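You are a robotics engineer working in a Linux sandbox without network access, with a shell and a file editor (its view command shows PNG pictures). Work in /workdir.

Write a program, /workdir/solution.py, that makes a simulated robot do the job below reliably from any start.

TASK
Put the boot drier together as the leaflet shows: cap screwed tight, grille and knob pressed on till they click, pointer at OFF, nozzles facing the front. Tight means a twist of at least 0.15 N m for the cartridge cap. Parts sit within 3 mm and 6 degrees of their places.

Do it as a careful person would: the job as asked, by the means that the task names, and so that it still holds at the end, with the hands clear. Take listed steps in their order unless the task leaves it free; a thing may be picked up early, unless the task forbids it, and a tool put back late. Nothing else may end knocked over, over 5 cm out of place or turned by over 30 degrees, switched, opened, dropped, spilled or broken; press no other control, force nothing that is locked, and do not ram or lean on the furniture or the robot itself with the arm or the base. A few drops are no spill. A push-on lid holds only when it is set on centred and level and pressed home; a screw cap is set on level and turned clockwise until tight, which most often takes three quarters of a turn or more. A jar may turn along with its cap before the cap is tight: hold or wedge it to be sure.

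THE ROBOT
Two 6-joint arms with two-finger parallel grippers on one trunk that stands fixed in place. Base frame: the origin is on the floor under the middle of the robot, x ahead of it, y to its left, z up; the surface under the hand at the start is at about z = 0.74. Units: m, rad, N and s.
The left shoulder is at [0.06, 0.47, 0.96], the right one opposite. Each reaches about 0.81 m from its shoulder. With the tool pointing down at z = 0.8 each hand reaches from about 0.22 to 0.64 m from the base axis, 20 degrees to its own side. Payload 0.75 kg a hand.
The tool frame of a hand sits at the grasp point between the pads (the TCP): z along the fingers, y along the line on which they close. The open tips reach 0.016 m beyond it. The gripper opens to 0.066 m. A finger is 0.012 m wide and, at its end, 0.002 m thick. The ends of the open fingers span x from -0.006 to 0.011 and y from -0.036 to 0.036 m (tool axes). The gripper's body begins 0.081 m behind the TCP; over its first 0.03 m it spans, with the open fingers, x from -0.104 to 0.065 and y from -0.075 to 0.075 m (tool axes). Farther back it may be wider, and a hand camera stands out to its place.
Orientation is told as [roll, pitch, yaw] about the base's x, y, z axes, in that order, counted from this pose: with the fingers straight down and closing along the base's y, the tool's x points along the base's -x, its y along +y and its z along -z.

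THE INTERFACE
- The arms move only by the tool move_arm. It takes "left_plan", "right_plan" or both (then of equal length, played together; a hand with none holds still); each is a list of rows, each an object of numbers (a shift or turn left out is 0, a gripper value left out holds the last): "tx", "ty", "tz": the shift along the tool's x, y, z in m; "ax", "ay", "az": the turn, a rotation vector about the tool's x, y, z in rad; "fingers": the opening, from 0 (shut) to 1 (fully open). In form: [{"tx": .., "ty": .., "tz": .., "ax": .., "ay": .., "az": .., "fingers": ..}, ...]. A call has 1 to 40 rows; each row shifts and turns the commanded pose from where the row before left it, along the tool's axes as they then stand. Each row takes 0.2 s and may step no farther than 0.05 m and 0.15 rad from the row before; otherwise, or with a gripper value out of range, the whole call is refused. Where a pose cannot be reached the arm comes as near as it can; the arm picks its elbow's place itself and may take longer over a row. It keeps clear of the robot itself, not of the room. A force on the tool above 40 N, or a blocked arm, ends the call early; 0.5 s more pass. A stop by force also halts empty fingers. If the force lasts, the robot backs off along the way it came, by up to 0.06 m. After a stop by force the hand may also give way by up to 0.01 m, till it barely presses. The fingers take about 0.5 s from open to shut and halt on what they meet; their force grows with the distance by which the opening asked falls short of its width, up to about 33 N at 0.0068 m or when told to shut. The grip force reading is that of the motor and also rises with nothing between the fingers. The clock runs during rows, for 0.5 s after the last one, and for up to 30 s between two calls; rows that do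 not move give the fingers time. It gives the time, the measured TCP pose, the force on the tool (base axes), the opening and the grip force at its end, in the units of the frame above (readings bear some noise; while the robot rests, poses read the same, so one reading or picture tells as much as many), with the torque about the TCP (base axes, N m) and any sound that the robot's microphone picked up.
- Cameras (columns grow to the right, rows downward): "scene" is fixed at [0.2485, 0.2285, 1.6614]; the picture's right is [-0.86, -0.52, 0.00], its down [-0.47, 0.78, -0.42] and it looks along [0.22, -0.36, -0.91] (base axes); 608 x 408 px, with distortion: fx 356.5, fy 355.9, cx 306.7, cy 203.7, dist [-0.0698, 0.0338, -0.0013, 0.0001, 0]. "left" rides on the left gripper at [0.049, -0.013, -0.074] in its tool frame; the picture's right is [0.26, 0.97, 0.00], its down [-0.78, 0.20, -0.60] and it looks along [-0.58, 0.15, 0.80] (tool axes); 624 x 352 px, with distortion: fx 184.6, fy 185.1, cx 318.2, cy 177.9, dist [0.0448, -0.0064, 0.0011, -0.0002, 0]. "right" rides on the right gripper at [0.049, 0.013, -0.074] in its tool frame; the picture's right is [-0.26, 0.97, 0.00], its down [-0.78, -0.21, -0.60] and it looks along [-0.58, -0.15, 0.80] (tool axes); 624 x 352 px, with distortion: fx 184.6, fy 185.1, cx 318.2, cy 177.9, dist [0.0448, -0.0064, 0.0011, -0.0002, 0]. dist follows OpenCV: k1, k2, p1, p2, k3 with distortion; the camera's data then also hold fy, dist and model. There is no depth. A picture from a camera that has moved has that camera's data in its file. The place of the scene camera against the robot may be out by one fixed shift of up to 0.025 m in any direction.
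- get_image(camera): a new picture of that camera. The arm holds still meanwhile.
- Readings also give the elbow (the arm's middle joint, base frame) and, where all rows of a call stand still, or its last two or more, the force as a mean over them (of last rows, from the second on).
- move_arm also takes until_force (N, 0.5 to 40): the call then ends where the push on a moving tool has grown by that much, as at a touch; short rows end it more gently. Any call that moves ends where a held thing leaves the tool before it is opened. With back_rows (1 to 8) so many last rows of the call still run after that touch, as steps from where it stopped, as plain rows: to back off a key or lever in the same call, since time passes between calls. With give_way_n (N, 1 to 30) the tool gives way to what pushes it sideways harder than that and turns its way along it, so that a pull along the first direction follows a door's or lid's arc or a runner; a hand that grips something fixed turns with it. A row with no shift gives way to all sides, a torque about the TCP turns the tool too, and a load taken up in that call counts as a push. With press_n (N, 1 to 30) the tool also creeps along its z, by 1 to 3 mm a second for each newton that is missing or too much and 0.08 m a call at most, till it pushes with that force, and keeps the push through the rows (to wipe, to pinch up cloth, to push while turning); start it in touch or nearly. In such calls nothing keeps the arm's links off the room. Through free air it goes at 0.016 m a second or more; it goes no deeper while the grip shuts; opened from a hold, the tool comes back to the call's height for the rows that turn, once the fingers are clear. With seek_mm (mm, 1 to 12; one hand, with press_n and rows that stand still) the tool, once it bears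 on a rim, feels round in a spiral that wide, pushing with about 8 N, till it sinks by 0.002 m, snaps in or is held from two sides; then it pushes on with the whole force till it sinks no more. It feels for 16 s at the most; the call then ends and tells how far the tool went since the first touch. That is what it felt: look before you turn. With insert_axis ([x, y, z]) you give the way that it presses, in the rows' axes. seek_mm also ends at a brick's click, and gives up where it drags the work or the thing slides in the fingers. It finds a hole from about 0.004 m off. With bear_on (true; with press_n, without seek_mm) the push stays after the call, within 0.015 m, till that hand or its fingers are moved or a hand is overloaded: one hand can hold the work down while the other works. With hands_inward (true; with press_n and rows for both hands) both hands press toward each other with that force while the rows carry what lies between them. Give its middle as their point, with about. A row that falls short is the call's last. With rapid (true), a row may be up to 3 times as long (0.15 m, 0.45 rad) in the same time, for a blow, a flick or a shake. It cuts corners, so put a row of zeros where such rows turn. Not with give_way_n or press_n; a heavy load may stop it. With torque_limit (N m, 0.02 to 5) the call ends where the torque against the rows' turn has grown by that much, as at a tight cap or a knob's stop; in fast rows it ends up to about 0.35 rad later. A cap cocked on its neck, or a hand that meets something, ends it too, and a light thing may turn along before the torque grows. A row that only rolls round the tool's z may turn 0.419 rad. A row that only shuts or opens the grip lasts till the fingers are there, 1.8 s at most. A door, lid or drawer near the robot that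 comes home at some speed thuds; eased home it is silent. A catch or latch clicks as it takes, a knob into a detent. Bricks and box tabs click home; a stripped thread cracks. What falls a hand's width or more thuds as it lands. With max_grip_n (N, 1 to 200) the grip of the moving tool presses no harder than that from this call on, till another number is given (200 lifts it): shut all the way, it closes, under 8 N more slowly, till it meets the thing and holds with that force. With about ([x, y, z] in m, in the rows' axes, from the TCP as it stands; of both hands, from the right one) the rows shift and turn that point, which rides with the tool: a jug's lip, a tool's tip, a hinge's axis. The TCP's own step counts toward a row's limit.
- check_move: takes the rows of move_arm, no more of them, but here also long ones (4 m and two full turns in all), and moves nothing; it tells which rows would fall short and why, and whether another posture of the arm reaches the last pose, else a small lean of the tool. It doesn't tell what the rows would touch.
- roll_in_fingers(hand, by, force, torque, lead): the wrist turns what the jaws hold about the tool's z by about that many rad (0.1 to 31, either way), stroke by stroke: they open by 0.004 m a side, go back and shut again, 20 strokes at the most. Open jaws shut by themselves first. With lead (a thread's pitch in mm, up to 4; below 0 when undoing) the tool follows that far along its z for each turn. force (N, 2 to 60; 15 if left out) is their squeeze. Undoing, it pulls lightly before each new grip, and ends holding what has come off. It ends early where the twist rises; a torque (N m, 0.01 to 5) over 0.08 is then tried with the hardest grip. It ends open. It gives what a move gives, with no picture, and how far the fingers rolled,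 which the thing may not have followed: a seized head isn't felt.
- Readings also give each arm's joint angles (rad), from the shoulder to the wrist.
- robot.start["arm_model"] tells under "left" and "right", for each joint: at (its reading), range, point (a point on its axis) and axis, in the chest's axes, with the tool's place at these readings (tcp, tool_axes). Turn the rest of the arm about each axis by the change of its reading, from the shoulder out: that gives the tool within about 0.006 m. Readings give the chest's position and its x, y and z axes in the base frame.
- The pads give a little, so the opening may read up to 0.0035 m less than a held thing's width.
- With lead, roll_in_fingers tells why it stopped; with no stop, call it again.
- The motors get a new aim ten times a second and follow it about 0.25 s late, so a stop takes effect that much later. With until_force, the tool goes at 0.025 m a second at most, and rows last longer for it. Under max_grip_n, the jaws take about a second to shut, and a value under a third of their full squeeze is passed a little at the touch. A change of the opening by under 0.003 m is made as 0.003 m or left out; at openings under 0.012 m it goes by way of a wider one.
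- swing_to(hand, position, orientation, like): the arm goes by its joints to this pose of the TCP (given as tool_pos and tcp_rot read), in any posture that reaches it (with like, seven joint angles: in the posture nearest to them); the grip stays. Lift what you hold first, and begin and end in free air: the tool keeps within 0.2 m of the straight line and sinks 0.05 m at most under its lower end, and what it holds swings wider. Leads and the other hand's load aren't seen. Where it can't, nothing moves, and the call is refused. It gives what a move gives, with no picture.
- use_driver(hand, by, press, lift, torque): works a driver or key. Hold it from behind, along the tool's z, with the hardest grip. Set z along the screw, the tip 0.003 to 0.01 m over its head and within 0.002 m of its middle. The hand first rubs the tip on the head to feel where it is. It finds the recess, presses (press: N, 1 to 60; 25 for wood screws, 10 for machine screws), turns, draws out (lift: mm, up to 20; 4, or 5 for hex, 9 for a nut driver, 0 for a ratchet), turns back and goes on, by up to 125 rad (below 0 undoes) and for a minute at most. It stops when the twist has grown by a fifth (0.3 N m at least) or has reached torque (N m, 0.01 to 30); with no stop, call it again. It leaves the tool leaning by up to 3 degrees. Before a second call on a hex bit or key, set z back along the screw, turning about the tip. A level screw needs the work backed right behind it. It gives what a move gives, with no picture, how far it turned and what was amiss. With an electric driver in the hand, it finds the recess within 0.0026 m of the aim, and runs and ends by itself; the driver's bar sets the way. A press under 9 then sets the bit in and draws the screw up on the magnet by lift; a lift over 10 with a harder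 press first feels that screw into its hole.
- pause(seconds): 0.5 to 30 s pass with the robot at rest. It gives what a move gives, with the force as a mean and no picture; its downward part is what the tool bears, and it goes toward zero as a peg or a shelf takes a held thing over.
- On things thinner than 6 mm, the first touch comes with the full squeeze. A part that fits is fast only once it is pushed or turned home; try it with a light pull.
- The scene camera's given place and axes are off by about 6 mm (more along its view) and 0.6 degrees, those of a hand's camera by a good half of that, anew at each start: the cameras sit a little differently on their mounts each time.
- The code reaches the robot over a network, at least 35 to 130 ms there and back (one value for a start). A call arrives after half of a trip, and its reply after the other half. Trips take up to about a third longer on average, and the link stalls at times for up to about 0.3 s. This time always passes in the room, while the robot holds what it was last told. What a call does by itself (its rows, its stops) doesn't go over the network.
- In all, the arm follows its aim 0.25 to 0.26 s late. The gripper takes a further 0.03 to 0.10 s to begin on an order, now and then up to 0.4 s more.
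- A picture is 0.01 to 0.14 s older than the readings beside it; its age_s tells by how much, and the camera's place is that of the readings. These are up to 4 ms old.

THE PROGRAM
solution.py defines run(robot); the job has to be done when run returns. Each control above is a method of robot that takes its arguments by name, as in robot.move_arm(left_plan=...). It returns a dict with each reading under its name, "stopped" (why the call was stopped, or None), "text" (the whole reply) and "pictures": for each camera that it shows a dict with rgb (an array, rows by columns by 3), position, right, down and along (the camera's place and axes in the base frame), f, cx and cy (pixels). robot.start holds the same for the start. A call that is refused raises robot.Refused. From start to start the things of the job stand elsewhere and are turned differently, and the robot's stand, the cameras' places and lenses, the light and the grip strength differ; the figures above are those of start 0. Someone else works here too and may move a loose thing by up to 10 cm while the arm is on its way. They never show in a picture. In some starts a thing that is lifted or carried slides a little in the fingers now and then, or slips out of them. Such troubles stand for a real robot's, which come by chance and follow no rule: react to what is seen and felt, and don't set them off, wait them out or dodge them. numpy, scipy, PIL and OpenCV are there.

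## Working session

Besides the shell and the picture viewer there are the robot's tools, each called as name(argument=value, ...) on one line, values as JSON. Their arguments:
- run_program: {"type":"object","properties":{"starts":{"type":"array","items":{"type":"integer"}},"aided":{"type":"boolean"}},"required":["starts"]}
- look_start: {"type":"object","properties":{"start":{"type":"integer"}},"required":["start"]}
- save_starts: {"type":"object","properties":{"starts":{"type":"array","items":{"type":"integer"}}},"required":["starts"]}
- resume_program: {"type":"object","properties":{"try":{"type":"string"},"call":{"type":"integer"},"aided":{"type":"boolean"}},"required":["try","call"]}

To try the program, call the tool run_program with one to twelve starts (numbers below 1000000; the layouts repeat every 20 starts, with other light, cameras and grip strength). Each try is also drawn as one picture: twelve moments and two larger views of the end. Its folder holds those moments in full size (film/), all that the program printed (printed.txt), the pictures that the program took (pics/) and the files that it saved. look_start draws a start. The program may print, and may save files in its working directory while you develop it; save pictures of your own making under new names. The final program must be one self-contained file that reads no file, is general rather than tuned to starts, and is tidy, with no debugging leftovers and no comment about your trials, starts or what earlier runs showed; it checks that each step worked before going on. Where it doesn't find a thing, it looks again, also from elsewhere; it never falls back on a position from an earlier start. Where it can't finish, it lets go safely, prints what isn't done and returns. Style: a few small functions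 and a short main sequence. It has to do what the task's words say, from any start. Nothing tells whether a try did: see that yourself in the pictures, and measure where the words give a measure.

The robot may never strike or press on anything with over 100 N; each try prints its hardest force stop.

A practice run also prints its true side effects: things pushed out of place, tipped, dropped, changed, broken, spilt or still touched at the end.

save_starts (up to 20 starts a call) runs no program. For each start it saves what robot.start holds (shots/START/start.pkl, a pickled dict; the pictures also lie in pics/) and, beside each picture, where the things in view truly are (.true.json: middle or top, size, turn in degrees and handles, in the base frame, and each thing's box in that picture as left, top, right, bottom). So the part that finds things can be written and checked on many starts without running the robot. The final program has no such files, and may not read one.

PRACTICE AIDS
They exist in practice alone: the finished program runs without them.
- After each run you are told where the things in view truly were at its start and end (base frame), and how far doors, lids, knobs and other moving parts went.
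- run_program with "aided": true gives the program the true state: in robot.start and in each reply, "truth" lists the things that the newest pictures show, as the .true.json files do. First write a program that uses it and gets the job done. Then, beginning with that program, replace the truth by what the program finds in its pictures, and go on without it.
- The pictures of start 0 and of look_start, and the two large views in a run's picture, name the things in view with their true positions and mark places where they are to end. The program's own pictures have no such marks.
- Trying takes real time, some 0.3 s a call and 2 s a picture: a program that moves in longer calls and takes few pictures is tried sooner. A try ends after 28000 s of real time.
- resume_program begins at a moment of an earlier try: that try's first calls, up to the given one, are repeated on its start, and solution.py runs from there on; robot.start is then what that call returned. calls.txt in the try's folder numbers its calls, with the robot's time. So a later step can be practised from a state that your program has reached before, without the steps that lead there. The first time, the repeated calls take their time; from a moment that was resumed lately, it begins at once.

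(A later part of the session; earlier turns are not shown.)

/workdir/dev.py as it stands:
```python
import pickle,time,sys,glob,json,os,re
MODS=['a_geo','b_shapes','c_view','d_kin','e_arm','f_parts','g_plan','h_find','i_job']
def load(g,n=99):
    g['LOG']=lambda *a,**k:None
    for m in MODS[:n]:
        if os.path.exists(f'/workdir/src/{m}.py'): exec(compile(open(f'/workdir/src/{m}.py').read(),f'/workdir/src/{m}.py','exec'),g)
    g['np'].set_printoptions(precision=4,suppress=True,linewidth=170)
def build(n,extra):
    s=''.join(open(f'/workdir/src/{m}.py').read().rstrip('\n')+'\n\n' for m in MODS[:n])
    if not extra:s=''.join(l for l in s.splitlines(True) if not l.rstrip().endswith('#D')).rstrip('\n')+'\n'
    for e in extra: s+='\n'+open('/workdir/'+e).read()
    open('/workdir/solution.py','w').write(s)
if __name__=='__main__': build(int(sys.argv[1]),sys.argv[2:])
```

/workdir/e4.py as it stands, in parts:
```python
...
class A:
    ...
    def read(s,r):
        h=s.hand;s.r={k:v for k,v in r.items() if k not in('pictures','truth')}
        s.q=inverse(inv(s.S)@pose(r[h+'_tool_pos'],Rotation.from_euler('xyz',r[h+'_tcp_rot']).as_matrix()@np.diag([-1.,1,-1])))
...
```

```bash
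cd /workdir; diff -rq src src_v16; for r in runs/050_*; do echo "== $r"; grep -n -B5 ">>> Trying\|passed its limit" $r/log.txt | grep -v "arrive\|settle" | cut -c1-210; done; cat runs/050_*/log.txt | grep -o "way [0-9.]* berth [0-9]" | awk '{b[$4]++; r[$2]++} END{for(k in b)print "berth",k,b[k]; for(k in r)print "rise",k,r[k]}' | sort | tr '\n' ';'
```

```text
== runs/050_start330
== runs/050_start331
247-222    after 0.83 114 [ 0.3 -0.5  0.4 -0.2  0.   3.9] other 0.85 115 [ 0.3 -0.6  0.5 -0.4 -0.1  3.8] #45
248-222    pointer 2 by 0.00 over 1.24 seen 1 1.00
249-224    drier 0.79 872 [-0.7  0.7  0.2  0.3 -0.1  0.1]
250-224    after 0.83 100 [ 0.3 -0.4  0.3 -0.3  0.2  4.2] other 0.85 101 [ 0.2 -0.6  0.6 -1.2  0.3  4. ] #46
251-224    pointer 0 by 0.00 over 1.12 seen 1 1.00
252:224 >>> Trying again: the knob doesn't sit right for pressing
== runs/050_start332
== runs/050_start333
58- 48    held 0.80 246 [-0.  -0.   0.1 -0.4  0.1  0.2] slid 0.80 245 [-0.  -0.   0.2 -0.7  0.4  0.2]  #5
59- 48    drier 0.72 548 [-1.1  0.2  1.4  0.1 -0.2  0.2]
61- 50       [move_arm] stopped in row 3 (left hand): the force on the tool changed by as much as was asked; the commanded pose now lies on the row's line, as far along as the tool got
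62- 50    dip [-1.1 -1.8 -1.8] [-8.2, 7.8, -0.5]
63: 51       [move_arm] the left tool went since the first touch: [0.0011, -0.0002, 0.0002] / stopped in row 3 (left hand): the force on the tool passed its limit at 40 N (the readings are from after the stop);
--
68- 53    lower 1.7 [6.1, -4.2, 12.6]
69- 56    drier 0.74 594 [-0.   0.5  0.3  0.1  0.1 -0.4]
70- 56    after 0.62 194 [-0.5 -0.6  0.4  0.3  0.   0.5] other 0.74 201 [ 0.7 -0.9  4.9 -0.5  1.3  0.5] #7
71- 58    drier 0.81 535 [-0.2  0.7  0.4  0.3 -0.1 -0.2]
72- 58    after 0.65 174 [-0.6 -0.5  0.3  0.3 -0.1  0.4] other 0.77 174 [ 1.9 -0.   4.   1.8  0.3  0.3] #8
73: 58 >>> Trying again: the filter is not in its place
== runs/050_start334
393-373 shoe nozzle right angle 270 w 46 h 36 aside 0 ahead 0 lean -15 open 62 cost 3.1 to [ 80.   40.1 172.    0. ]
394-373       way 0.03 berth 3
397-377    sight 0.32 119 [15.6 -3.3 -0.   0.   0.  -1. ] #87
398:377 >>> Trying again: the shoe nozzle is no longer where it was
== runs/050_start335
379-347    after 0.70 213 [-0.3 -1.4 -0.2 -0.   0.4 -0. ] other 0.71 215 [-0.4 -1.5 -0.2 -0.   0.5 -0. ] #82
380-347 shoe nozzle left angle 90 w 50 h 12 aside 0 ahead 0 lean 35 open 66 cost 2.8 to [-80.   40.1 172.    0. ]
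383-351    sight 0.10 252 [-10.5 -12.3   0.3  -0.   -0.   -1.4] #83
384:351 >>> Trying again: the shoe nozzle is no longer where it was
== runs/050_start336
59- 48    drier 0.81 663 [-2.4  0.1  0.6  0.4  0.1  0.1]
63- 52    dip [ 2.4  1.3 -1.5] [4.2, -6.9, 6.0]
64: 53       [move_arm] the left tool went since the first touch: [-0.0002, 0.0005, -0.0009] / stopped in row 3 (left hand): the force on the tool passed its limit at 40 N (the readings are from after the stop)
== runs/050_start337
427-395    dip [ 6.4 -5.5  0.3] [-4.5, -5.3, 22.3]
428-396       [move_arm] right hand out of reach, approached as far as the arm can: row 3 (row 3: the arm is stretched; short by 0.0 m and 0.0 rad) / the right tool went since the first touch: [-0.0021, 0.0, -0
429-396    seek [ 6.6 -7.9 -0. ]
430-397       [move_arm] right hand out of reach, approached as far as the arm can: row 4 (row 4: the arm is stretched; short by 0.005 m and 0.0 rad)
431:397 >>> Trying again: the right hand stopped: out of reach
== runs/050_start338
64- 54    dip [ 1.9  2.  -0.9] [9.0, -8.4, 13.0]
65: 55       [move_arm] the left tool went since the first touch: [-0.0002, 0.0002, -0.0005] / stopped in row 3 (left hand): the force on the tool passed its limit at 40 N (the readings are from after the stop)
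--
68- 57    drier 0.71 467 [-0.2  0.1 -0.2  0.2 -0.1 -0.1]
72- 61    dip [ 0.2  0.3 -1.6] [1.2, 0.7, 7.4]
73: 62       [move_arm] the left tool went since the first touch: [0.0002, -0.0002, 0.0002] / stopped in row 3 (left hand): the force on the tool passed its limit at 40 N (the readings are from after the stop);
== runs/050_start339
191-184    sight 0.79 442 [ 1.2  0.7  0.5 -0.1  0.1  0.1] #31
192-185    at 52 [-0.3  1.1  0.8]
193-186    sight 0.13 483 [-2.   1.6  0.2 -0.   0.   3.4] #32
194:186 >>> Trying again: the drip catcher is no longer where it was
--
310-288    at 0 [1.4 0.4 1. ]
311-289    shut 35.0 of 36.0
312-290       way 0.13 berth 3
313-291       [move_arm] stopped in row 5 (left hand): the held thing left the tool; the commanded pose is now the measured one
315:291 >>> Trying again: the air duct is not in the fingers
berth 1 2;berth 2 4;berth 3 170;rise 0.03 31;rise 0.06 12;rise 0.09 13;rise 0.10 24;rise 0.12 5;rise 0.13 30;rise 0.15 8;rise 0.16 8;rise 0.18 8;rise 0.20 6;rise 0.21 5;rise 0.23 14;rise 0.25 4;rise 0.26 1;rise 0.28 2;rise 0.40 4;rise 0.45 1;
```

```bash
cd /workdir; sed -n '52,84p' runs/050_start338/log.txt | cut -c1-330; echo; sed -n '408,470p' runs/050_start337/log.txt | cut -c1-260
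```

```text
 42    at 0 [ 0.3 -1.1  0. ]
 43    shut 40.7 of 42.0
 44       way 0.10 berth 3
 45       arrive [0.5 2.  3.4]
 46    held 0.76 259 [-0.4 -0.1  0.1 -0.4 -0.1  0. ] slid 0.76 261 [-0.4 -0.1  0.2 -0.6 -0.1 -0. ]  #4
 46    drier 0.69 425 [-0.3  0.4 -0.2 -0.6 -0.1 -0.1]
 48    held 0.74 262 [-0.1  0.1  0.2  0.1 -0.1  0.1] slid 0.75 262 [-0.1  0.1  0.2  0.1 -0.1  0.1]  #5
 48    drier 0.70 469 [-0.5 -0.1 -0.1  0.2 -0.1 -0.2]
 49     settle [-1.5 -0.7 -4.3]
 50     settle [-1.  -1.  -1.3]
 51     settle [1.2 0.1 1.7]
 52     settle [-2.2 -1.1 -3.1]
 54    dip [ 1.9  2.  -0.9] [9.0, -8.4, 13.0]
 55       [move_arm] the left tool went since the first touch: [-0.0002, 0.0002, -0.0005] / stopped in row 3 (left hand): the force on the tool passed its limit at 40 N (the readings are from after the stop); the commanded pose is now the measured one
 55    seek [ 1.2  1.3 -1.4]
 57    held 0.74 264 [-0.2 -0.   0.3 -0.1 -0.8  0.1] slid 0.74 264 [-0.1 -0.   0.3  0.  -0.9  0.1]  #6
 57    drier 0.71 467 [-0.2  0.1 -0.2  0.2 -0.1 -0.1]
 58     settle [ 1.4  1.2 11.7]
 59     settle [ 1.9  1.9 -0.1]
 60     settle [-0.6 -0.4 -2.5]
 61    dip [ 0.2  0.3 -1.6] [1.2, 0.7, 7.4]
 62       [move_arm] the left tool went since the first touch: [0.0002, -0.0002, 0.0002] / stopped in row 3 (left hand): the force on the tool passed its limit at 40 N (the readings are from after the stop); the commanded pose is now the measured one
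 62    seek [-0.1  0.3 -8.2]
 63    held 0.67 262 [-0.3 -0.  -0.   0.1  0.1 -0. ] slid 0.73 258 [ 1.6 -0.   0.7 -0.1  4.7 -0.2]  #7
 63    drier 0.74 480 [-0.4  0.4  0.1 -0.6  0.  -0.1]
 63    seen in [-0.2  0.1  1.5  0.4  0.5  0.1]
 64    lower 1.6 [8.8, -10.2, 10.9]
 67    drier 0.73 570 [-0.2  0.   0.2 -0.3  0.2  0. ]
 67    after 0.87 182 [-0.5 -0.3 -0.   0.3 -0.3 -0.1] other 0.89 183 [-0.4 -0.1 -0.1  0.8 -0.4 -0. ] #8
 67 grille left angle 0 w 51 h 8 aside -8 ahead 0 lean 8 open 66 cost 0.4 to [ 0.  40.1 60.3  0. ]
 68       way 0.03 berth 3
 69       arrive [3.2 1.8 3.7]
 70    sight 0.91 383 [ 1.  -0.2  1.  -0.   0.   0.1] #9

377    drier 0.61 678 [-5.2  0.7 -1.1 -0.3  0.4  0.4]
379    held 0.62 176 [-0.3 -0.1  0.3 -0.4 -0.5 -0.1] slid 0.64 175 [-0.5 -0.3  0.8 -0.9 -1.1  0. ]  #85
379    drier 0.60 729 [-0.6  0.3 -0.4 -0.2  0.9  0.1]
380     settle [-0.3 -0.8 -0.7]
381     settle [1.1 1.2 2.2]
382     settle [ 0.3  1.5 -0.8]
383     settle [-0.4 -1.3  1.6]
385    dip [-1.2  2.   1.1] [5.4, 4.5, 11.3]
386       [move_arm] the right tool went since the first touch: [0.0014, 0.0004, -0.0127] / stopped in row 3 (right hand): it sank and bears again, or is held from two sides; the commanded pose is now the measured one
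386    seek [ -2.5   3.6 -11.5]
387    held 0.20 173 [ 1.3 -0.2  0.2 -0.3 -0.1 -0.4] slid 0.56 194 [-0.2 -0.6  3.4 -0.5 18.7  2. ] !SLID #86
387    drier 0.63 683 [-6.2  1.4 -0.3 -0.5  0.   0.5]
387    seen in [-3.7  1.5 14.2  0.8 21.2  2. ]
389    held 0.55 194 [-0.4 -0.1 -0.  -0.2  0.5  0.2] slid 0.56 194 [-0.4 -0.1 -0.1 -0.2  0.5  0.1]  #87
389    drier 0.65 666 [-5.8  0.5 -0.  -0.2 -0.   0.5]
390     settle [ 6.4 -6.6  8.5]
391     settle [ 5.4 -6.2 -2. ]
392     settle [ 8.2 -6.7 -2.2]
393     settle [10.8 -9.8 -2.5]
395    dip [ 6.4 -5.5  0.3] [-4.5, -5.3, 22.3]
396       [move_arm] right hand out of reach, approached as far as the arm can: row 3 (row 3: the arm is stretched; short by 0.0 m and 0.0 rad) / the right tool went since the first touch: [-0.0021, 0.0, -0.0004]
396    seek [ 6.6 -7.9 -0. ]
397       [move_arm] right hand out of reach, approached as far as the arm can: row 4 (row 4: the arm is stretched; short by 0.005 m and 0.0 rad)
397 >>> Trying again: the right hand stopped: out of reach
398       way 0.10 berth 3
399       arrive [  9.8 -13.6   1. ]
400    held 0.64 170 [ 0.2 -0.4  0.4 -0.   0.   0.3] slid 0.63 170 [ 0.2 -0.5  0.3 -0.1  0.1  0.1]  #88
401     settle [-0.1  1.8 -0.7]
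402    lower 1.6 [-5.7, -3.7, 7.7]
405    sight 0.81 141 [-0.1 -0.1  0.5  0.1  0.1 -0.6] #89
407 shoe nozzle right angle 270 w 50 h 12 aside 0 ahead 0 lean -8 open 66 cost 0.9 to [ 80.   40.1 172.    0. ]
408       way 0.03 berth 3
410       arrive [-0.1  0.5 -0.6]
411    sight 0.80 124 [ 0.6  1.5  0.6  0.3 -0.  -0.3] #90
412    at 52 [ 0.9 -0.5  0.1]
413    sight 0.78 115 [ 0.1  0.9 -0.7 -0.1 -0.  -0.4] #91
414    at 34 [-0.5  0.5  1.5]
415    sight 0.85 133 [ 0.1  0.4  1.   0.2 -0.1  0.1] #92
416    at 16 [-0.5 -0.1  0.5]
417    sight 0.74 161 [-0.1 -0.   0.3 -0.2 -0.   0.1] #93
418     settle [-1.6  1.8  0.7]
418    at 0 [-1.5  1.8  0.7]
419    shut 49.0 of 49.5
420       way 0.15 berth 3
421       arrive [-2.2 -3.2  4.8]
422    held 0.78 207 [-0.5  0.1  1.2  0.4 -0.4 -0. ] slid 0.67 208 [-0.2  0.1  0.5  0.1  0.6 -0.1]  #94
422    drier 0.63 785 [-4.9  1.7  2.2  0.  -0.4  0.4]
424    held 0.68 207 [ 0.1  0.   0.1  0.1 -0.3  0. ] slid 0.68 207 [ 0.1  0.   0.1  0.  -0.3  0. ]  #95
424    drier 0.59 735 [-3.8  1.4  2.3 -0.  -0.1  0.3]
425     settle [ 2.  -2.9 -3.3]
426     settle [ 0.7  0.1 -4.6]
427     settle [ 0.7 -0.  -2.9]
428    dip [-0.4  0.3 -7.1] [15.6, 14.4, 2.5]
430    lower 1.7 [10.9, 11.2, 7.1]
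433    drier 0.61 814 [-3.7 -0.3  2.7  0.3 -0.2  0.1]
433    after 0.75 106 [-0.5  1.6 -0.1 -0.3  0.1 -1. ] other 0.81 101 [-0.4  2.3 -0.4  0.3 -0.3  0.3] #96
```

View /workdir/runs/050_start337/film.png

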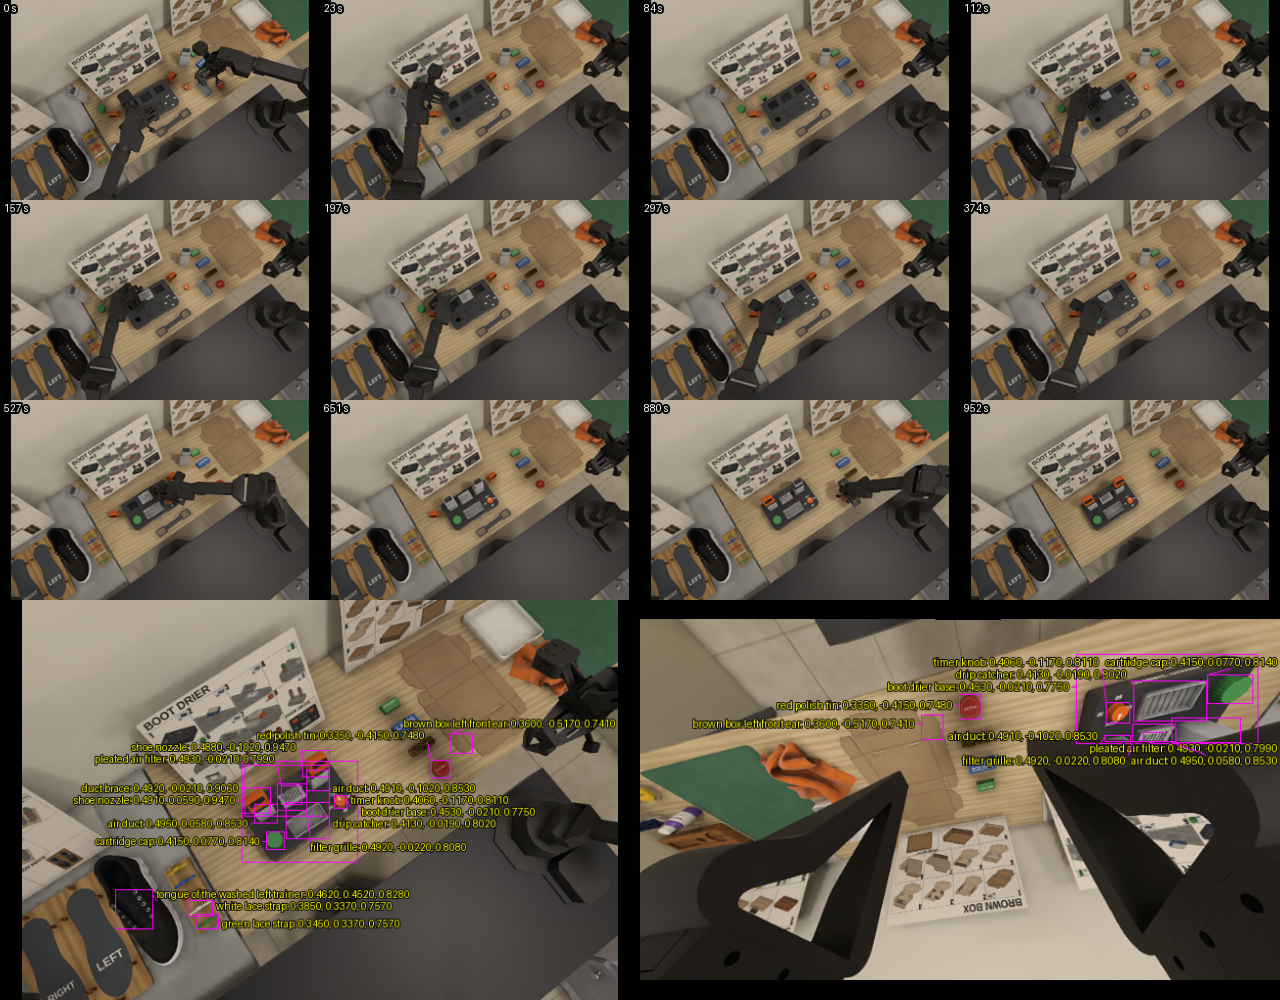

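```bash
cd /workdir; python3 dev.py 9; cp solution.py clean_v16.py; md5sum solution.py; python3 t65.py; awk 'length>120' solution.py; grep -n "LOG\|#D\|open(\|pickle\|SNAP\|BIAS" solution.py; wc -l solution.py; python3 -c "import ast;ast.parse(open('solution.py').read())"; head -30 solution.py
```

```text
e946cfce8375f0ef74e458c6e0d0a994  solution.py
unused run
route 36 lines
tour 27 lines
coloured_like unused {'layer'}
undefined set()
1796 solution.py
"""Puts the boot drier together as its leaflet shows.

All places are in the drier's own frame as it stands at the start: x to its right, y to its
back, z up from the bench. Each arm is calibrated against the drier with its hand camera, and
every part is located by fitting a shape to the edges in that camera's pictures.
"""
import contextlib
import itertools

import cv2
import numpy as np
from scipy.optimize import least_squares
from scipy.spatial.transform import Rotation

MM = 0.001
DEG = np.pi / 180
UP = np.array([0.0, 0.0, 1.0])


class Trouble(Exception):
    """A step did not work out."""


# ---------------------------------------------------------------- poses

def rot(axis, angle):
    """Rotation matrix about axis 0, 1 or 2."""
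    i, j = (axis + 1) % 3, (axis + 2) % 3
    R = np.eye(3)
    R[i, i] = R[j, j] = np.cos(angle)
```

run_program(starts=[340,341,342,343,344,345,346,347,348,349])

```text
start 340: the program ran to its end; ended at 982 s after 450 calls; force stops 1, the hardest at 40 N; side effects: none; picture: runs/051_start340/film.png
truly, at the start (base frame, m): boot drier base middle [0.446, -0.02, 0.775], turned -89.0 degrees; pleated air filter middle [0.321, 0.188, 0.75], turned -82.0 degrees; scent cartridge middle [0.594, 0.187, 0.765], turned -43.0 degrees; drip catcher middle [0.43, -0.224, 0.749], turned -165.0 degrees; air duct middle [0.399, 0.251, 0.819], turned -130.0 degrees; shoe nozzle middle [0.507, 0.172, 0.774], turned -148.0 degrees; air duct middle [0.556, -0.335, 0.819], turned -178.0 degrees; shoe nozzle middle [0.519, -0.211, 0.774], turned -92.0 degrees; duct brace middle [0.587, -0.104, 0.747], turned -94.0 degrees; filter grille middle [0.418, 0.17, 0.747], turned -90.0 degrees; cartridge cap middle [0.577, 0.133, 0.753], turned -90.0 degrees; timer knob middle [0.338, -0.263, 0.75], turned -142.0 degrees; red polish tin middle [0.335, -0.415, 0.748], turned -90.0 degrees; suede brush middle [0.418, -0.415, 0.749], turned -90.0 degrees; spare laces middle [0.495, -0.415, 0.748], turned -90.0 degrees; green lace strap middle [0.345, 0.337, 0.757], turned -90.0 degrees
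truly, at the end (base frame, m): boot drier base middle [0.447, -0.021, 0.775], turned -89.0 degrees; pleated air filter middle [0.487, -0.021, 0.799], turned 90.0 degrees; drip catcher middle [0.408, -0.021, 0.802], turned -89.0 degrees; air duct middle [0.487, 0.059, 0.853], turned 91.0 degrees; shoe nozzle middle [0.484, 0.059, 0.947], turned -89.0 degrees; air duct middle [0.488, -0.1, 0.853], turned 91.0 degrees; shoe nozzle middle [0.486, -0.099, 0.947], turned -89.0 degrees; duct brace middle [0.488, -0.02, 0.906], turned -89.0 degrees; filter grille middle [0.487, -0.02, 0.808], turned 90.0 degrees; cartridge cap middle [0.406, 0.076, 0.814], turned 66.0 degrees; timer knob middle [0.404, -0.118, 0.811], turned -90.0 degrees; tongue of the washed left trainer middle [0.462, 0.452, 0.828], turned to -0.0 degrees (shut 0.0, open 50.0); green lace strap middle [0.345, 0.337, 0.757], turned -90.0 degrees; red polish tin middle [0.335, -0.415, 0.748], turned -90.0 degrees; white lace strap middle [0.385, 0.337, 0.757], turned -90.0 degrees; brown box left front ear middle [0.361, -0.517, 0.741], turned to -0.0 degrees (shut 90.0, open 0.0)
truly, parts that move: tongue of the washed left trainer turns from 0 (shut) to 50 (open) degrees: -0 at the start, -0 to -0 on the way, -0 at the end; brown box left front ear turns from 90 (shut) to 0 (open) degrees: -0 at the start, -0 to -0 on the way, -0 at the end; brown box left back ear turns from 90 (shut) to 0 (open) degrees: 0 at the start, 0 to 0 on the way, 0 at the end
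The boot drier is put together.

start 341: the program ran to its end; ended at 853 s after 395 calls; force stops 1, the hardest at 40 N; side effects: none; picture: runs/051_start341/film.png
truly, at the start (base frame, m): boot drier base middle [0.37, 0.054, 0.775], turned -89.0 degrees; pleated air filter middle [0.234, 0.344, 0.75], turned 92.0 degrees; drip catcher middle [0.331, -0.175, 0.749], turned 108.0 degrees; air duct middle [0.337, 0.347, 0.819], turned -177.0 degrees; shoe nozzle middle [0.394, 0.246, 0.774], turned 135.0 degrees; air duct middle [0.508, -0.201, 0.819], turned -139.0 degrees; shoe nozzle middle [0.414, -0.163, 0.774], turned -84.0 degrees; duct brace middle [0.237, 0.164, 0.747], turned -87.0 degrees; filter grille middle [0.309, 0.254, 0.747], turned -76.0 degrees; cartridge cap middle [0.446, 0.335, 0.753], turned 159.0 degrees; timer knob middle [0.219, -0.152, 0.75], turned -174.0 degrees; spare laces middle [0.395, -0.315, 0.748], turned -90.0 degrees; suede brush middle [0.318, -0.315, 0.749], turned -90.0 degrees; leaflet middle [0.59, 0.089, 0.88], turned -85.0 degrees; suede eraser middle [0.472, -0.315, 0.748], turned -90.0 degrees; red polish tin middle [0.235, -0.315, 0.748], turned -90.0 degrees
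truly, at the end (base frame, m): boot drier base middle [0.37, 0.054, 0.775], turned -89.0 degrees; pleated air filter middle [0.41, 0.054, 0.799], turned -89.0 degrees; drip catcher middle [0.33, 0.054, 0.802], turned -89.0 degrees; air duct middle [0.409, 0.134, 0.853], turned 91.0 degrees; shoe nozzle middle [0.407, 0.134, 0.947], turned -89.0 degrees; air duct middle [0.412, -0.026, 0.853], turned -89.0 degrees; shoe nozzle middle [0.409, -0.025, 0.947], turned -89.0 degrees; duct brace middle [0.411, 0.054, 0.906], turned 91.0 degrees; filter grille middle [0.41, 0.054, 0.808], turned 91.0 degrees; cartridge cap middle [0.328, 0.15, 0.814], turned 148.0 degrees; timer knob middle [0.327, -0.044, 0.811], turned -89.0 degrees; tongue of the washed left trainer middle [0.362, 0.552, 0.828], turned to -0.0 degrees (shut 0.0, open 50.0); green lace strap middle [0.245, 0.437, 0.757], turned -90.0 degrees; white lace strap middle [0.285, 0.437, 0.757], turned -90.0 degrees; red lace strap middle [0.325, 0.437, 0.757], turned -90.0 degrees; brown box left front ear middle [0.26, -0.417, 0.741], turned to -0.0 degrees (shut 90.0, open 0.0)
truly, parts that move: brown box left side turns from 90 (shut) to 0 (open) degrees: 0 at the start, 0 to 0 on the way, 0 at the end; tongue of the washed left trainer turns from 0 (shut) to 50 (open) degrees: -0 at the start, -0 to -0 on the way, -0 at the end; brown box left front ear turns from 90 (shut) to 0 (open) degrees: -0 at the start, -0 to -0 on the way, -0 at the end; brown box wall top turns from 90 (shut) to 0 (open) degrees: -0 at the start, -0 to -0 on the way, -0 at the end; brown box left lid wing turns from 90 (shut) to 0 (open) degrees: 0 at the start, 0 to 0 on the way, 0 at the end; brown box left back ear turns from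 90 (shut) to 0 (open) degrees: 0 at the start, 0 to 0 on the way, 0 at the end
The boot drier is put together.

start 342: the program ran to its end; ended at 798 s after 364 calls; force stops 0; side effects: none; picture: runs/051_start342/film.png
truly, at the start (base frame, m): boot drier base middle [0.362, -0.018, 0.775], turned -90.0 degrees; pleated air filter middle [0.501, 0.029, 0.75], turned -121.0 degrees; scent cartridge middle [0.489, 0.247, 0.765], turned 166.0 degrees; drip catcher middle [0.318, -0.225, 0.749], turned -92.0 degrees; air duct middle [0.509, 0.148, 0.819], turned -87.0 degrees; shoe nozzle middle [0.428, 0.176, 0.774], turned -116.0 degrees; air duct middle [0.478, -0.326, 0.819], turned 53.0 degrees; shoe nozzle middle [0.394, -0.248, 0.774], turned -75.0 degrees; duct brace middle [0.235, 0.035, 0.747], turned -93.0 degrees; filter grille middle [0.325, 0.205, 0.747], turned -99.0 degrees; cartridge cap middle [0.4, 0.243, 0.753], turned -90.0 degrees; timer knob middle [0.203, -0.23, 0.75], turned 74.0 degrees; spare laces middle [0.395, -0.415, 0.748], turned -90.0 degrees; suede brush middle [0.318, -0.415, 0.749], turned -90.0 degrees; suede eraser middle [0.472, -0.415, 0.748], turned -90.0 degrees; leaflet middle [0.634, -0.035, 0.88], turned -90.0 degrees
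truly, at the end (base frame, m): boot drier base middle [0.363, -0.018, 0.775], turned -90.0 degrees; pleated air filter middle [0.403, -0.018, 0.799], turned -90.0 degrees; drip catcher middle [0.322, -0.018, 0.802], turned 90.0 degrees; air duct middle [0.403, 0.062, 0.853], turned -90.0 degrees; shoe nozzle middle [0.4, 0.061, 0.947], turned -90.0 degrees; air duct middle [0.403, -0.097, 0.853], turned 90.0 degrees; shoe nozzle middle [0.401, -0.098, 0.947], turned -90.0 degrees; duct brace middle [0.403, -0.018, 0.906], turned -90.0 degrees; filter grille middle [0.403, -0.018, 0.808], turned 90.0 degrees; cartridge cap middle [0.323, 0.079, 0.814], turned -84.0 degrees; timer knob middle [0.319, -0.115, 0.811], turned -90.0 degrees; tongue of the washed left trainer middle [0.362, 0.452, 0.828], turned to -0.0 degrees (shut 0.0, open 50.0); green lace strap middle [0.245, 0.337, 0.757], turned -90.0 degrees; white lace strap middle [0.285, 0.337, 0.757], turned -90.0 degrees; red polish tin middle [0.235, -0.415, 0.748], turned -90.0 degrees; washed left trainer middle [0.36, 0.454, 0.801], turned 90.0 degrees
truly, parts that move: tongue of the washed left trainer turns from 0 (shut) to 50 (open) degrees: -0 at the start, -0 to -0 on the way, -0 at the end; brown box left front ear turns from 90 (shut) to 0 (open) degrees: -0 at the start, -0 to -0 on the way, -0 at the end; brown box left back ear turns from 90 (shut) to 0 (open) degrees: 0 at the start, 0 to 0 on the way, 0 at the end
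The boot drier is put together.

start 343: the program ran to its end; ended at 876 s after 397 calls; force stops 0; side effects: none; picture: runs/051_start343/film.png
truly, at the start (base frame, m): boot drier base middle [0.428, 0.002, 0.775], turned -90.0 degrees; pleated air filter middle [0.259, 0.228, 0.75], turned -76.0 degrees; scent cartridge middle [0.258, 0.311, 0.765], turned 112.0 degrees; drip catcher middle [0.367, -0.223, 0.749], turned -84.0 degrees; air duct middle [0.561, 0.059, 0.819], turned 94.0 degrees; shoe nozzle middle [0.513, 0.197, 0.774], turned -104.0 degrees; air duct middle [0.553, -0.045, 0.819], turned 15.0 degrees; shoe nozzle middle [0.448, -0.201, 0.774], turned 70.0 degrees; duct brace middle [0.293, 0.028, 0.747], turned -96.0 degrees; filter grille middle [0.357, 0.196, 0.747], turned -103.0 degrees; cartridge cap middle [0.393, 0.279, 0.753], turned -100.0 degrees; timer knob middle [0.267, -0.201, 0.75], turned -153.0 degrees; blue lace strap middle [0.415, 0.387, 0.757], turned -90.0 degrees; red lace strap middle [0.375, 0.387, 0.757], turned -90.0 degrees; yellow lace strap middle [0.455, 0.387, 0.757], turned -90.0 degrees; white lace strap middle [0.335, 0.387, 0.757], turned -90.0 degrees
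truly, at the end (base frame, m): boot drier base middle [0.427, 0.003, 0.775], turned -90.0 degrees; pleated air filter middle [0.467, 0.003, 0.799], turned 90.0 degrees; drip catcher middle [0.387, 0.004, 0.802], turned -90.0 degrees; air duct middle [0.467, 0.084, 0.853], turned 90.0 degrees; shoe nozzle middle [0.465, 0.083, 0.947], turned -90.0 degrees; air duct middle [0.467, -0.076, 0.853], turned 90.0 degrees; shoe nozzle middle [0.465, -0.076, 0.947], turned -90.0 degrees; duct brace middle [0.468, 0.004, 0.906], turned -90.0 degrees; filter grille middle [0.467, 0.003, 0.808], turned 91.0 degrees; cartridge cap middle [0.386, 0.1, 0.814], turned 167.0 degrees; timer knob middle [0.383, -0.094, 0.811], turned -89.0 degrees; tongue of the washed left trainer middle [0.412, 0.502, 0.828], turned to -0.0 degrees (shut 0.0, open 50.0); green lace strap middle [0.295, 0.387, 0.757], turned -90.0 degrees; white lace strap middle [0.335, 0.387, 0.757], turned -90.0 degrees; red polish tin middle [0.285, -0.365, 0.748], turned -90.0 degrees; red lace strap middle [0.375, 0.387, 0.757], turned -90.0 degrees
truly, parts that move: tongue of the washed left trainer turns from 0 (shut) to 50 (open) degrees: -0 at the start, -0 to -0 on the way, -0 at the end; brown box left back ear turns from 90 (shut) to 0 (open) degrees: 0 at the start, 0 to 0 on the way, 0 at the end; brown box left side turns from 90 (shut) to 0 (open) degrees: 0 at the start, 0 to 0 on the way, 0 at the end
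The boot drier is put together.

start 344: the program ran to its end; ended at 978 s after 441 calls; force stops 0; side effects: none; picture: runs/051_start344/film.png
truly, at the start (base frame, m): boot drier base middle [0.415, 0.015, 0.775], turned -90.0 degrees; pleated air filter middle [0.552, 0.066, 0.75], turned 164.0 degrees; scent cartridge middle [0.289, 0.215, 0.765], turned -141.0 degrees; drip catcher middle [0.37, -0.237, 0.749], turned -71.0 degrees; air duct middle [0.55, 0.242, 0.819], turned -83.0 degrees; shoe nozzle middle [0.473, 0.215, 0.774], turned 166.0 degrees; air duct middle [0.518, -0.25, 0.819], turned 171.0 degrees; shoe nozzle middle [0.525, -0.167, 0.774], turned 148.0 degrees; duct brace middle [0.264, 0.034, 0.747], turned -86.0 degrees; filter grille middle [0.37, 0.253, 0.747], turned -100.0 degrees; cartridge cap middle [0.458, 0.295, 0.753], turned -92.0 degrees; timer knob middle [0.269, -0.192, 0.75], turned -173.0 degrees; suede brush middle [0.368, -0.365, 0.749], turned -90.0 degrees; spare laces middle [0.445, -0.365, 0.748], turned -90.0 degrees; red polish tin middle [0.285, -0.365, 0.748], turned -90.0 degrees; suede eraser middle [0.522, -0.365, 0.748], turned -90.0 degrees
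truly, at the end (base frame, m): boot drier base middle [0.414, 0.014, 0.775], turned -90.0 degrees; pleated air filter middle [0.455, 0.014, 0.799], turned 90.0 degrees; drip catcher middle [0.374, 0.014, 0.802], turned 90.0 degrees; air duct middle [0.454, 0.095, 0.853], turned -90.0 degrees; shoe nozzle middle [0.452, 0.095, 0.947], turned -90.0 degrees; air duct middle [0.455, -0.066, 0.853], turned -90.0 degrees; shoe nozzle middle [0.453, -0.066, 0.947], turned -90.0 degrees; duct brace middle [0.455, 0.015, 0.906], turned 90.0 degrees; filter grille middle [0.454, 0.014, 0.808], turned 91.0 degrees; cartridge cap middle [0.374, 0.111, 0.814], turned 108.0 degrees; timer knob middle [0.371, -0.083, 0.811], turned -89.0 degrees; tongue of the washed left trainer middle [0.412, 0.502, 0.828], turned to -0.0 degrees (shut 0.0, open 50.0); green lace strap middle [0.295, 0.387, 0.757], turned -90.0 degrees; white lace strap middle [0.335, 0.387, 0.757], turned -90.0 degrees; red polish tin middle [0.285, -0.365, 0.748], turned -90.0 degrees; red lace strap middle [0.375, 0.387, 0.757], turned -90.0 degrees
truly, parts that move: tongue of the washed left trainer turns from 0 (shut) to 50 (open) degrees: -0 at the start, -0 to -0 on the way, -0 at the end; brown box left side turns from 90 (shut) to 0 (open) degrees: 0 at the start, 0 to 0 on the way, 0 at the end; brown box left front ear turns from 90 (shut) to 0 (open) degrees: -0 at the start, -0 to -0 on the way, -0 at the end; brown box left back ear turns from 90 (shut) to 0 (open) degrees: 0 at the start, 0 to 0 on the way, 0 at the end; brown box left lid wing turns from 90 (shut) to 0 (open) degrees: 0 at the start, 0 to 0 on the way, 0 at the end
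Trying again: the air duct is not in the fingers
The boot drier is put together.

start 345: the program ran to its end; ended at 778 s after 365 calls; force stops 0; side effects: none; picture: runs/051_start345/film.png
truly, at the start (base frame, m): boot drier base middle [0.412, -0.001, 0.775], turned -87.0 degrees; pleated air filter middle [0.295, 0.223, 0.75], turned -82.0 degrees; scent cartridge middle [0.229, 0.195, 0.765], turned 17.0 degrees; drip catcher middle [0.364, -0.234, 0.749], turned -90.0 degrees; air duct middle [0.557, -0.121, 0.819], turned -175.0 degrees; shoe nozzle middle [0.45, 0.216, 0.774], turned -85.0 degrees; air duct middle [0.548, 0.106, 0.819], turned 97.0 degrees; shoe nozzle middle [0.443, -0.196, 0.774], turned -67.0 degrees; duct brace middle [0.277, 0.041, 0.747], turned -94.0 degrees; filter grille middle [0.375, 0.231, 0.747], turned -83.0 degrees; cartridge cap middle [0.465, 0.29, 0.753], turned -81.0 degrees; timer knob middle [0.292, -0.211, 0.75], turned -157.0 degrees; green lace strap middle [0.295, 0.387, 0.757], turned -90.0 degrees; white lace strap middle [0.335, 0.387, 0.757], turned -90.0 degrees; red lace strap middle [0.375, 0.387, 0.757], turned -90.0 degrees; blue lace strap middle [0.415, 0.387, 0.757], turned -90.0 degrees
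truly, at the end (base frame, m): boot drier base middle [0.412, -0.001, 0.775], turned -87.0 degrees; pleated air filter middle [0.452, 0.001, 0.799], turned 93.0 degrees; drip catcher middle [0.371, -0.003, 0.802], turned -87.0 degrees; air duct middle [0.456, -0.079, 0.853], turned -87.0 degrees; shoe nozzle middle [0.445, 0.082, 0.947], turned -87.0 degrees; air duct middle [0.447, 0.082, 0.853], turned 93.0 degrees; shoe nozzle middle [0.453, -0.079, 0.947], turned -87.0 degrees; duct brace middle [0.452, 0.001, 0.906], turned 93.0 degrees; filter grille middle [0.452, 0.001, 0.808], turned -87.0 degrees; cartridge cap middle [0.366, 0.094, 0.814], turned -77.0 degrees; timer knob middle [0.373, -0.1, 0.811], turned -90.0 degrees; tongue of the washed left trainer middle [0.412, 0.502, 0.828], turned to -0.0 degrees (shut 0.0, open 50.0); green lace strap middle [0.295, 0.387, 0.757], turned -90.0 degrees; white lace strap middle [0.335, 0.387, 0.757], turned -90.0 degrees; red polish tin middle [0.285, -0.365, 0.748], turned -90.0 degrees; brown box left front ear middle [0.31, -0.467, 0.741], turned to -0.0 degrees (shut 90.0, open 0.0)
truly, parts that move: tongue of the washed left trainer turns from 0 (shut) to 50 (open) degrees: -0 at the start, -0 to -0 on the way, -0 at the end; brown box left front ear turns from 90 (shut) to 0 (open) degrees: -0 at the start, -0 to -0 on the way, -0 at the end
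The boot drier is put together.

start 346: the program ran to its end; ended at 880 s after 402 calls; force stops 0; side effects: none; picture: runs/051_start346/film.png
truly, at the start (base frame, m): boot drier base middle [0.368, 0.021, 0.775], turned -88.0 degrees; pleated air filter middle [0.214, 0.171, 0.75], turned -77.0 degrees; scent cartridge middle [0.504, 0.062, 0.765], turned 41.0 degrees; drip catcher middle [0.339, -0.225, 0.749], turned -89.0 degrees; air duct middle [0.303, 0.299, 0.819], turned 75.0 degrees; shoe nozzle middle [0.466, 0.21, 0.774], turned 174.0 degrees; air duct middle [0.507, -0.099, 0.819], turned 77.0 degrees; shoe nozzle middle [0.425, -0.199, 0.774], turned 53.0 degrees; duct brace middle [0.214, -0.007, 0.747], turned -95.0 degrees; filter grille middle [0.325, 0.211, 0.747], turned -175.0 degrees; cartridge cap middle [0.379, 0.289, 0.753], turned 11.0 degrees; timer knob middle [0.264, -0.157, 0.75], turned 84.0 degrees; spare laces middle [0.395, -0.365, 0.748], turned -90.0 degrees; suede brush middle [0.318, -0.365, 0.749], turned -90.0 degrees; suede eraser middle [0.472, -0.365, 0.748], turned -90.0 degrees; red polish tin middle [0.235, -0.365, 0.748], turned -90.0 degrees
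truly, at the end (base frame, m): boot drier base middle [0.368, 0.021, 0.775], turned -87.0 degrees; pleated air filter middle [0.407, 0.022, 0.799], turned 93.0 degrees; drip catcher middle [0.328, 0.019, 0.802], turned -87.0 degrees; air duct middle [0.404, 0.103, 0.853], turned -87.0 degrees; shoe nozzle middle [0.401, 0.103, 0.947], turned -88.0 degrees; air duct middle [0.411, -0.058, 0.853], turned 93.0 degrees; shoe nozzle middle [0.408, -0.058, 0.947], turned -87.0 degrees; duct brace middle [0.407, 0.022, 0.906], turned 93.0 degrees; filter grille middle [0.408, 0.022, 0.808], turned -88.0 degrees; cartridge cap middle [0.323, 0.116, 0.814], turned 14.0 degrees; timer knob middle [0.328, -0.078, 0.811], turned -87.0 degrees; tongue of the washed left trainer middle [0.362, 0.502, 0.828], turned to -0.0 degrees (shut 0.0, open 50.0); green lace strap middle [0.245, 0.387, 0.757], turned -90.0 degrees; white lace strap middle [0.285, 0.387, 0.757], turned -90.0 degrees; red lace strap middle [0.325, 0.387, 0.757], turned -90.0 degrees; red polish tin middle [0.235, -0.365, 0.748], turned -90.0 degrees
truly, parts that move: tongue of the washed left trainer turns from 0 (shut) to 50 (open) degrees: -0 at the start, -0 to -0 on the way, -0 at the end; brown box left front ear turns from 90 (shut) to 0 (open) degrees: -0 at the start, -0 to -0 on the way, -0 at the end
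The boot drier is put together.

start 347: the program ran to its end; ended at 974 s after 447 calls; force stops 0; side effects: none; picture: runs/051_start347/film.png
truly, at the start (base frame, m): boot drier base middle [0.464, -0.069, 0.775], turned -91.0 degrees; pleated air filter middle [0.32, 0.122, 0.75], turned -87.0 degrees; scent cartridge middle [0.558, 0.134, 0.765], turned 87.0 degrees; drip catcher middle [0.408, -0.304, 0.749], turned -97.0 degrees; air duct middle [0.601, 0.04, 0.819], turned 72.0 degrees; shoe nozzle middle [0.497, 0.113, 0.774], turned -111.0 degrees; air duct middle [0.589, -0.344, 0.819], turned 115.0 degrees; shoe nozzle middle [0.497, -0.312, 0.774], turned -56.0 degrees; duct brace middle [0.313, -0.115, 0.747], turned -82.0 degrees; filter grille middle [0.405, 0.137, 0.747], turned -106.0 degrees; cartridge cap middle [0.488, 0.188, 0.753], turned -77.0 degrees; timer knob middle [0.324, -0.289, 0.75], turned -137.0 degrees; red polish tin middle [0.335, -0.465, 0.748], turned -90.0 degrees; suede brush middle [0.418, -0.465, 0.749], turned -90.0 degrees; green lace strap middle [0.345, 0.287, 0.757], turned -90.0 degrees; white lace strap middle [0.385, 0.287, 0.757], turned -90.0 degrees
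truly, at the end (base frame, m): boot drier base middle [0.464, -0.069, 0.775], turned -91.0 degrees; pleated air filter middle [0.505, -0.069, 0.799], turned -91.0 degrees; drip catcher middle [0.425, -0.068, 0.802], turned -91.0 degrees; air duct middle [0.505, 0.011, 0.853], turned 89.0 degrees; shoe nozzle middle [0.502, 0.011, 0.947], turned -91.0 degrees; air duct middle [0.504, -0.149, 0.853], turned -90.0 degrees; shoe nozzle middle [0.501, -0.149, 0.947], turned -90.0 degrees; duct brace middle [0.504, -0.069, 0.906], turned 89.0 degrees; filter grille middle [0.504, -0.069, 0.808], turned -90.0 degrees; cartridge cap middle [0.425, 0.029, 0.814], turned -60.0 degrees; timer knob middle [0.419, -0.165, 0.811], turned -90.0 degrees; tongue of the washed left trainer middle [0.462, 0.402, 0.828], turned to -0.0 degrees (shut 0.0, open 50.0); red polish tin middle [0.335, -0.465, 0.748], turned -90.0 degrees; green lace strap middle [0.345, 0.287, 0.757], turned -90.0 degrees; white lace strap middle [0.385, 0.287, 0.757], turned -90.0 degrees; suede brush middle [0.418, -0.465, 0.749], turned -90.0 degrees
truly, parts that move: tongue of the washed left trainer turns from 0 (shut) to 50 (open) degrees: -0 at the start, -0 to -0 on the way, -0 at the end; brown box left side turns from 90 (shut) to 0 (open) degrees: 0 at the start, 0 to 0 on the way, 0 at the end; brown box left front ear turns from 90 (shut) to 0 (open) degrees: -0 at the start, -0 to -0 on the way, -0 at the end; brown box left lid wing turns from 90 (shut) to 0 (open) degrees: 0 at the start, 0 to 0 on the way, 0 at the end; brown box left back ear turns from 90 (shut) to 0 (open) degrees: 0 at the start, 0 to 0 on the way, 0 at the end
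Trying again: the knob doesn't sit right for pressing
The boot drier is put together.

start 348: the program ran to its end; ended at 791 s after 380 calls; force stops 0; side effects: none; picture: runs/051_start348/film.png
truly, at the start (base frame, m): boot drier base middle [0.365, -0.035, 0.775], turned -90.0 degrees; pleated air filter middle [0.209, 0.204, 0.75], turned -101.0 degrees; scent cartridge middle [0.545, 0.235, 0.765], turned 107.0 degrees; drip catcher middle [0.322, -0.239, 0.749], turned 130.0 degrees; air duct middle [0.503, -0.08, 0.819], turned 164.0 degrees; shoe nozzle middle [0.466, 0.153, 0.774], turned 92.0 degrees; air duct middle [0.495, -0.206, 0.819], turned -166.0 degrees; shoe nozzle middle [0.421, -0.256, 0.774], turned -22.0 degrees; duct brace middle [0.206, -0.059, 0.747], turned -91.0 degrees; filter grille middle [0.325, 0.194, 0.747], turned -90.0 degrees; cartridge cap middle [0.409, 0.235, 0.753], turned -76.0 degrees; timer knob middle [0.203, -0.258, 0.75], turned -133.0 degrees; leaflet middle [0.641, -0.134, 0.88], turned -90.0 degrees; suede brush middle [0.318, -0.415, 0.749], turned -90.0 degrees; spare laces middle [0.395, -0.415, 0.748], turned -90.0 degrees; red polish tin middle [0.235, -0.415, 0.748], turned -90.0 degrees
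truly, at the end (base frame, m): boot drier base middle [0.365, -0.034, 0.775], turned -90.0 degrees; pleated air filter middle [0.405, -0.034, 0.799], turned 90.0 degrees; drip catcher middle [0.325, -0.034, 0.802], turned 90.0 degrees; air duct middle [0.404, 0.046, 0.853], turned -90.0 degrees; shoe nozzle middle [0.401, 0.047, 0.947], turned -90.0 degrees; air duct middle [0.405, -0.114, 0.853], turned -89.0 degrees; shoe nozzle middle [0.402, -0.113, 0.947], turned -90.0 degrees; duct brace middle [0.405, -0.033, 0.906], turned 90.0 degrees; filter grille middle [0.405, -0.034, 0.808], turned 90.0 degrees; cartridge cap middle [0.325, 0.063, 0.814], turned -61.0 degrees; timer knob middle [0.321, -0.131, 0.811], turned -92.0 degrees; tongue of the washed left trainer middle [0.362, 0.452, 0.828], turned to -0.0 degrees (shut 0.0, open 50.0); green lace strap middle [0.245, 0.337, 0.757], turned -90.0 degrees; white lace strap middle [0.285, 0.337, 0.757], turned -90.0 degrees; red polish tin middle [0.235, -0.415, 0.748], turned -90.0 degrees; red lace strap middle [0.325, 0.337, 0.757], turned -90.0 degrees
truly, parts that move: tongue of the washed left trainer turns from 0 (shut) to 50 (open) degrees: -0 at the start, -0 to -0 on the way, -0 at the end; brown box left side turns from 90 (shut) to 0 (open) degrees: 0 at the start, 0 to 0 on the way, 0 at the end; brown box left front ear turns from 90 (shut) to 0 (open) degrees: -0 at the start, -0 to -0 on the way, -0 at the end; brown box left back ear turns from 90 (shut) to 0 (open) degrees: 0 at the start, 0 to 0 on the way, 0 at the end; brown box left lid wing turns from 90 (shut) to 0 (open) degrees: 0 at the start, 0 to 0 on the way, 0 at the end
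The boot drier is put together.

start 349: the program ran to its end; ended at 873 s after 396 calls; force stops 1, the hardest at 40 N; side effects: none; picture: runs/051_start349/film.png
truly, at the start (base frame, m): boot drier base middle [0.462, 0.07, 0.775], turned -91.0 degrees; pleated air filter middle [0.336, 0.29, 0.75], turned -90.0 degrees; scent cartridge middle [0.588, 0.16, 0.765], turned -48.0 degrees; drip catcher middle [0.4, -0.22, 0.749], turned -16.0 degrees; air duct middle [0.596, 0.028, 0.819], turned 120.0 degrees; shoe nozzle middle [0.511, 0.272, 0.774], turned -130.0 degrees; air duct middle [0.562, -0.243, 0.819], turned -3.0 degrees; shoe nozzle middle [0.516, -0.115, 0.774], turned -51.0 degrees; duct brace middle [0.326, 0.04, 0.747], turned -84.0 degrees; filter grille middle [0.404, 0.279, 0.747], turned -96.0 degrees; cartridge cap middle [0.5, 0.343, 0.753], turned -90.0 degrees; timer knob middle [0.431, -0.127, 0.75], turned -43.0 degrees; red polish tin middle [0.335, -0.315, 0.748], turned -90.0 degrees; suede brush middle [0.418, -0.315, 0.749], turned -90.0 degrees; spare laces middle [0.495, -0.315, 0.748], turned -90.0 degrees; brown box left front ear middle [0.36, -0.417, 0.741], turned to -0.0 degrees (shut 90.0, open 0.0)
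truly, at the end (base frame, m): boot drier base middle [0.462, 0.07, 0.775], turned -91.0 degrees; pleated air filter middle [0.503, 0.069, 0.799], turned 89.0 degrees; drip catcher middle [0.423, 0.071, 0.802], turned 89.0 degrees; air duct middle [0.503, 0.149, 0.853], turned 89.0 degrees; shoe nozzle middle [0.5, 0.15, 0.947], turned -91.0 degrees; air duct middle [0.501, -0.01, 0.853], turned -91.0 degrees; shoe nozzle middle [0.498, -0.01, 0.947], turned -91.0 degrees; duct brace middle [0.502, 0.07, 0.906], turned -91.0 degrees; filter grille middle [0.502, 0.07, 0.808], turned 88.0 degrees; cartridge cap middle [0.423, 0.168, 0.814], turned -82.0 degrees; timer knob middle [0.417, -0.026, 0.811], turned -89.0 degrees; green lace strap middle [0.345, 0.437, 0.757], turned -90.0 degrees; tongue of the washed left trainer middle [0.462, 0.552, 0.828], turned to -0.0 degrees (shut 0.0, open 50.0); white lace strap middle [0.385, 0.437, 0.757], turned -90.0 degrees; brown box left front ear middle [0.36, -0.417, 0.741], turned to -0.0 degrees (shut 90.0, open 0.0); red polish tin middle [0.335, -0.315, 0.748], turned -90.0 degrees
truly, parts that move: brown box left front ear turns from 90 (shut) to 0 (open) degrees: -0 at the start, -0 to -0 on the way, -0 at the end; tongue of the washed left trainer turns from 0 (shut) to 50 (open) degrees: -0 at the start, -0 to -0 on the way, -0 at the end; brown box inner wall turns from 90 (shut) to 0 (open) degrees: 0 at the start, 0 to 0 on the way, 0 at the end; brown box left back ear turns from 90 (shut) to 0 (open) degrees: 0 at the start, 0 to 0 on the way, 0 at the end
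The boot drier is put together.
```

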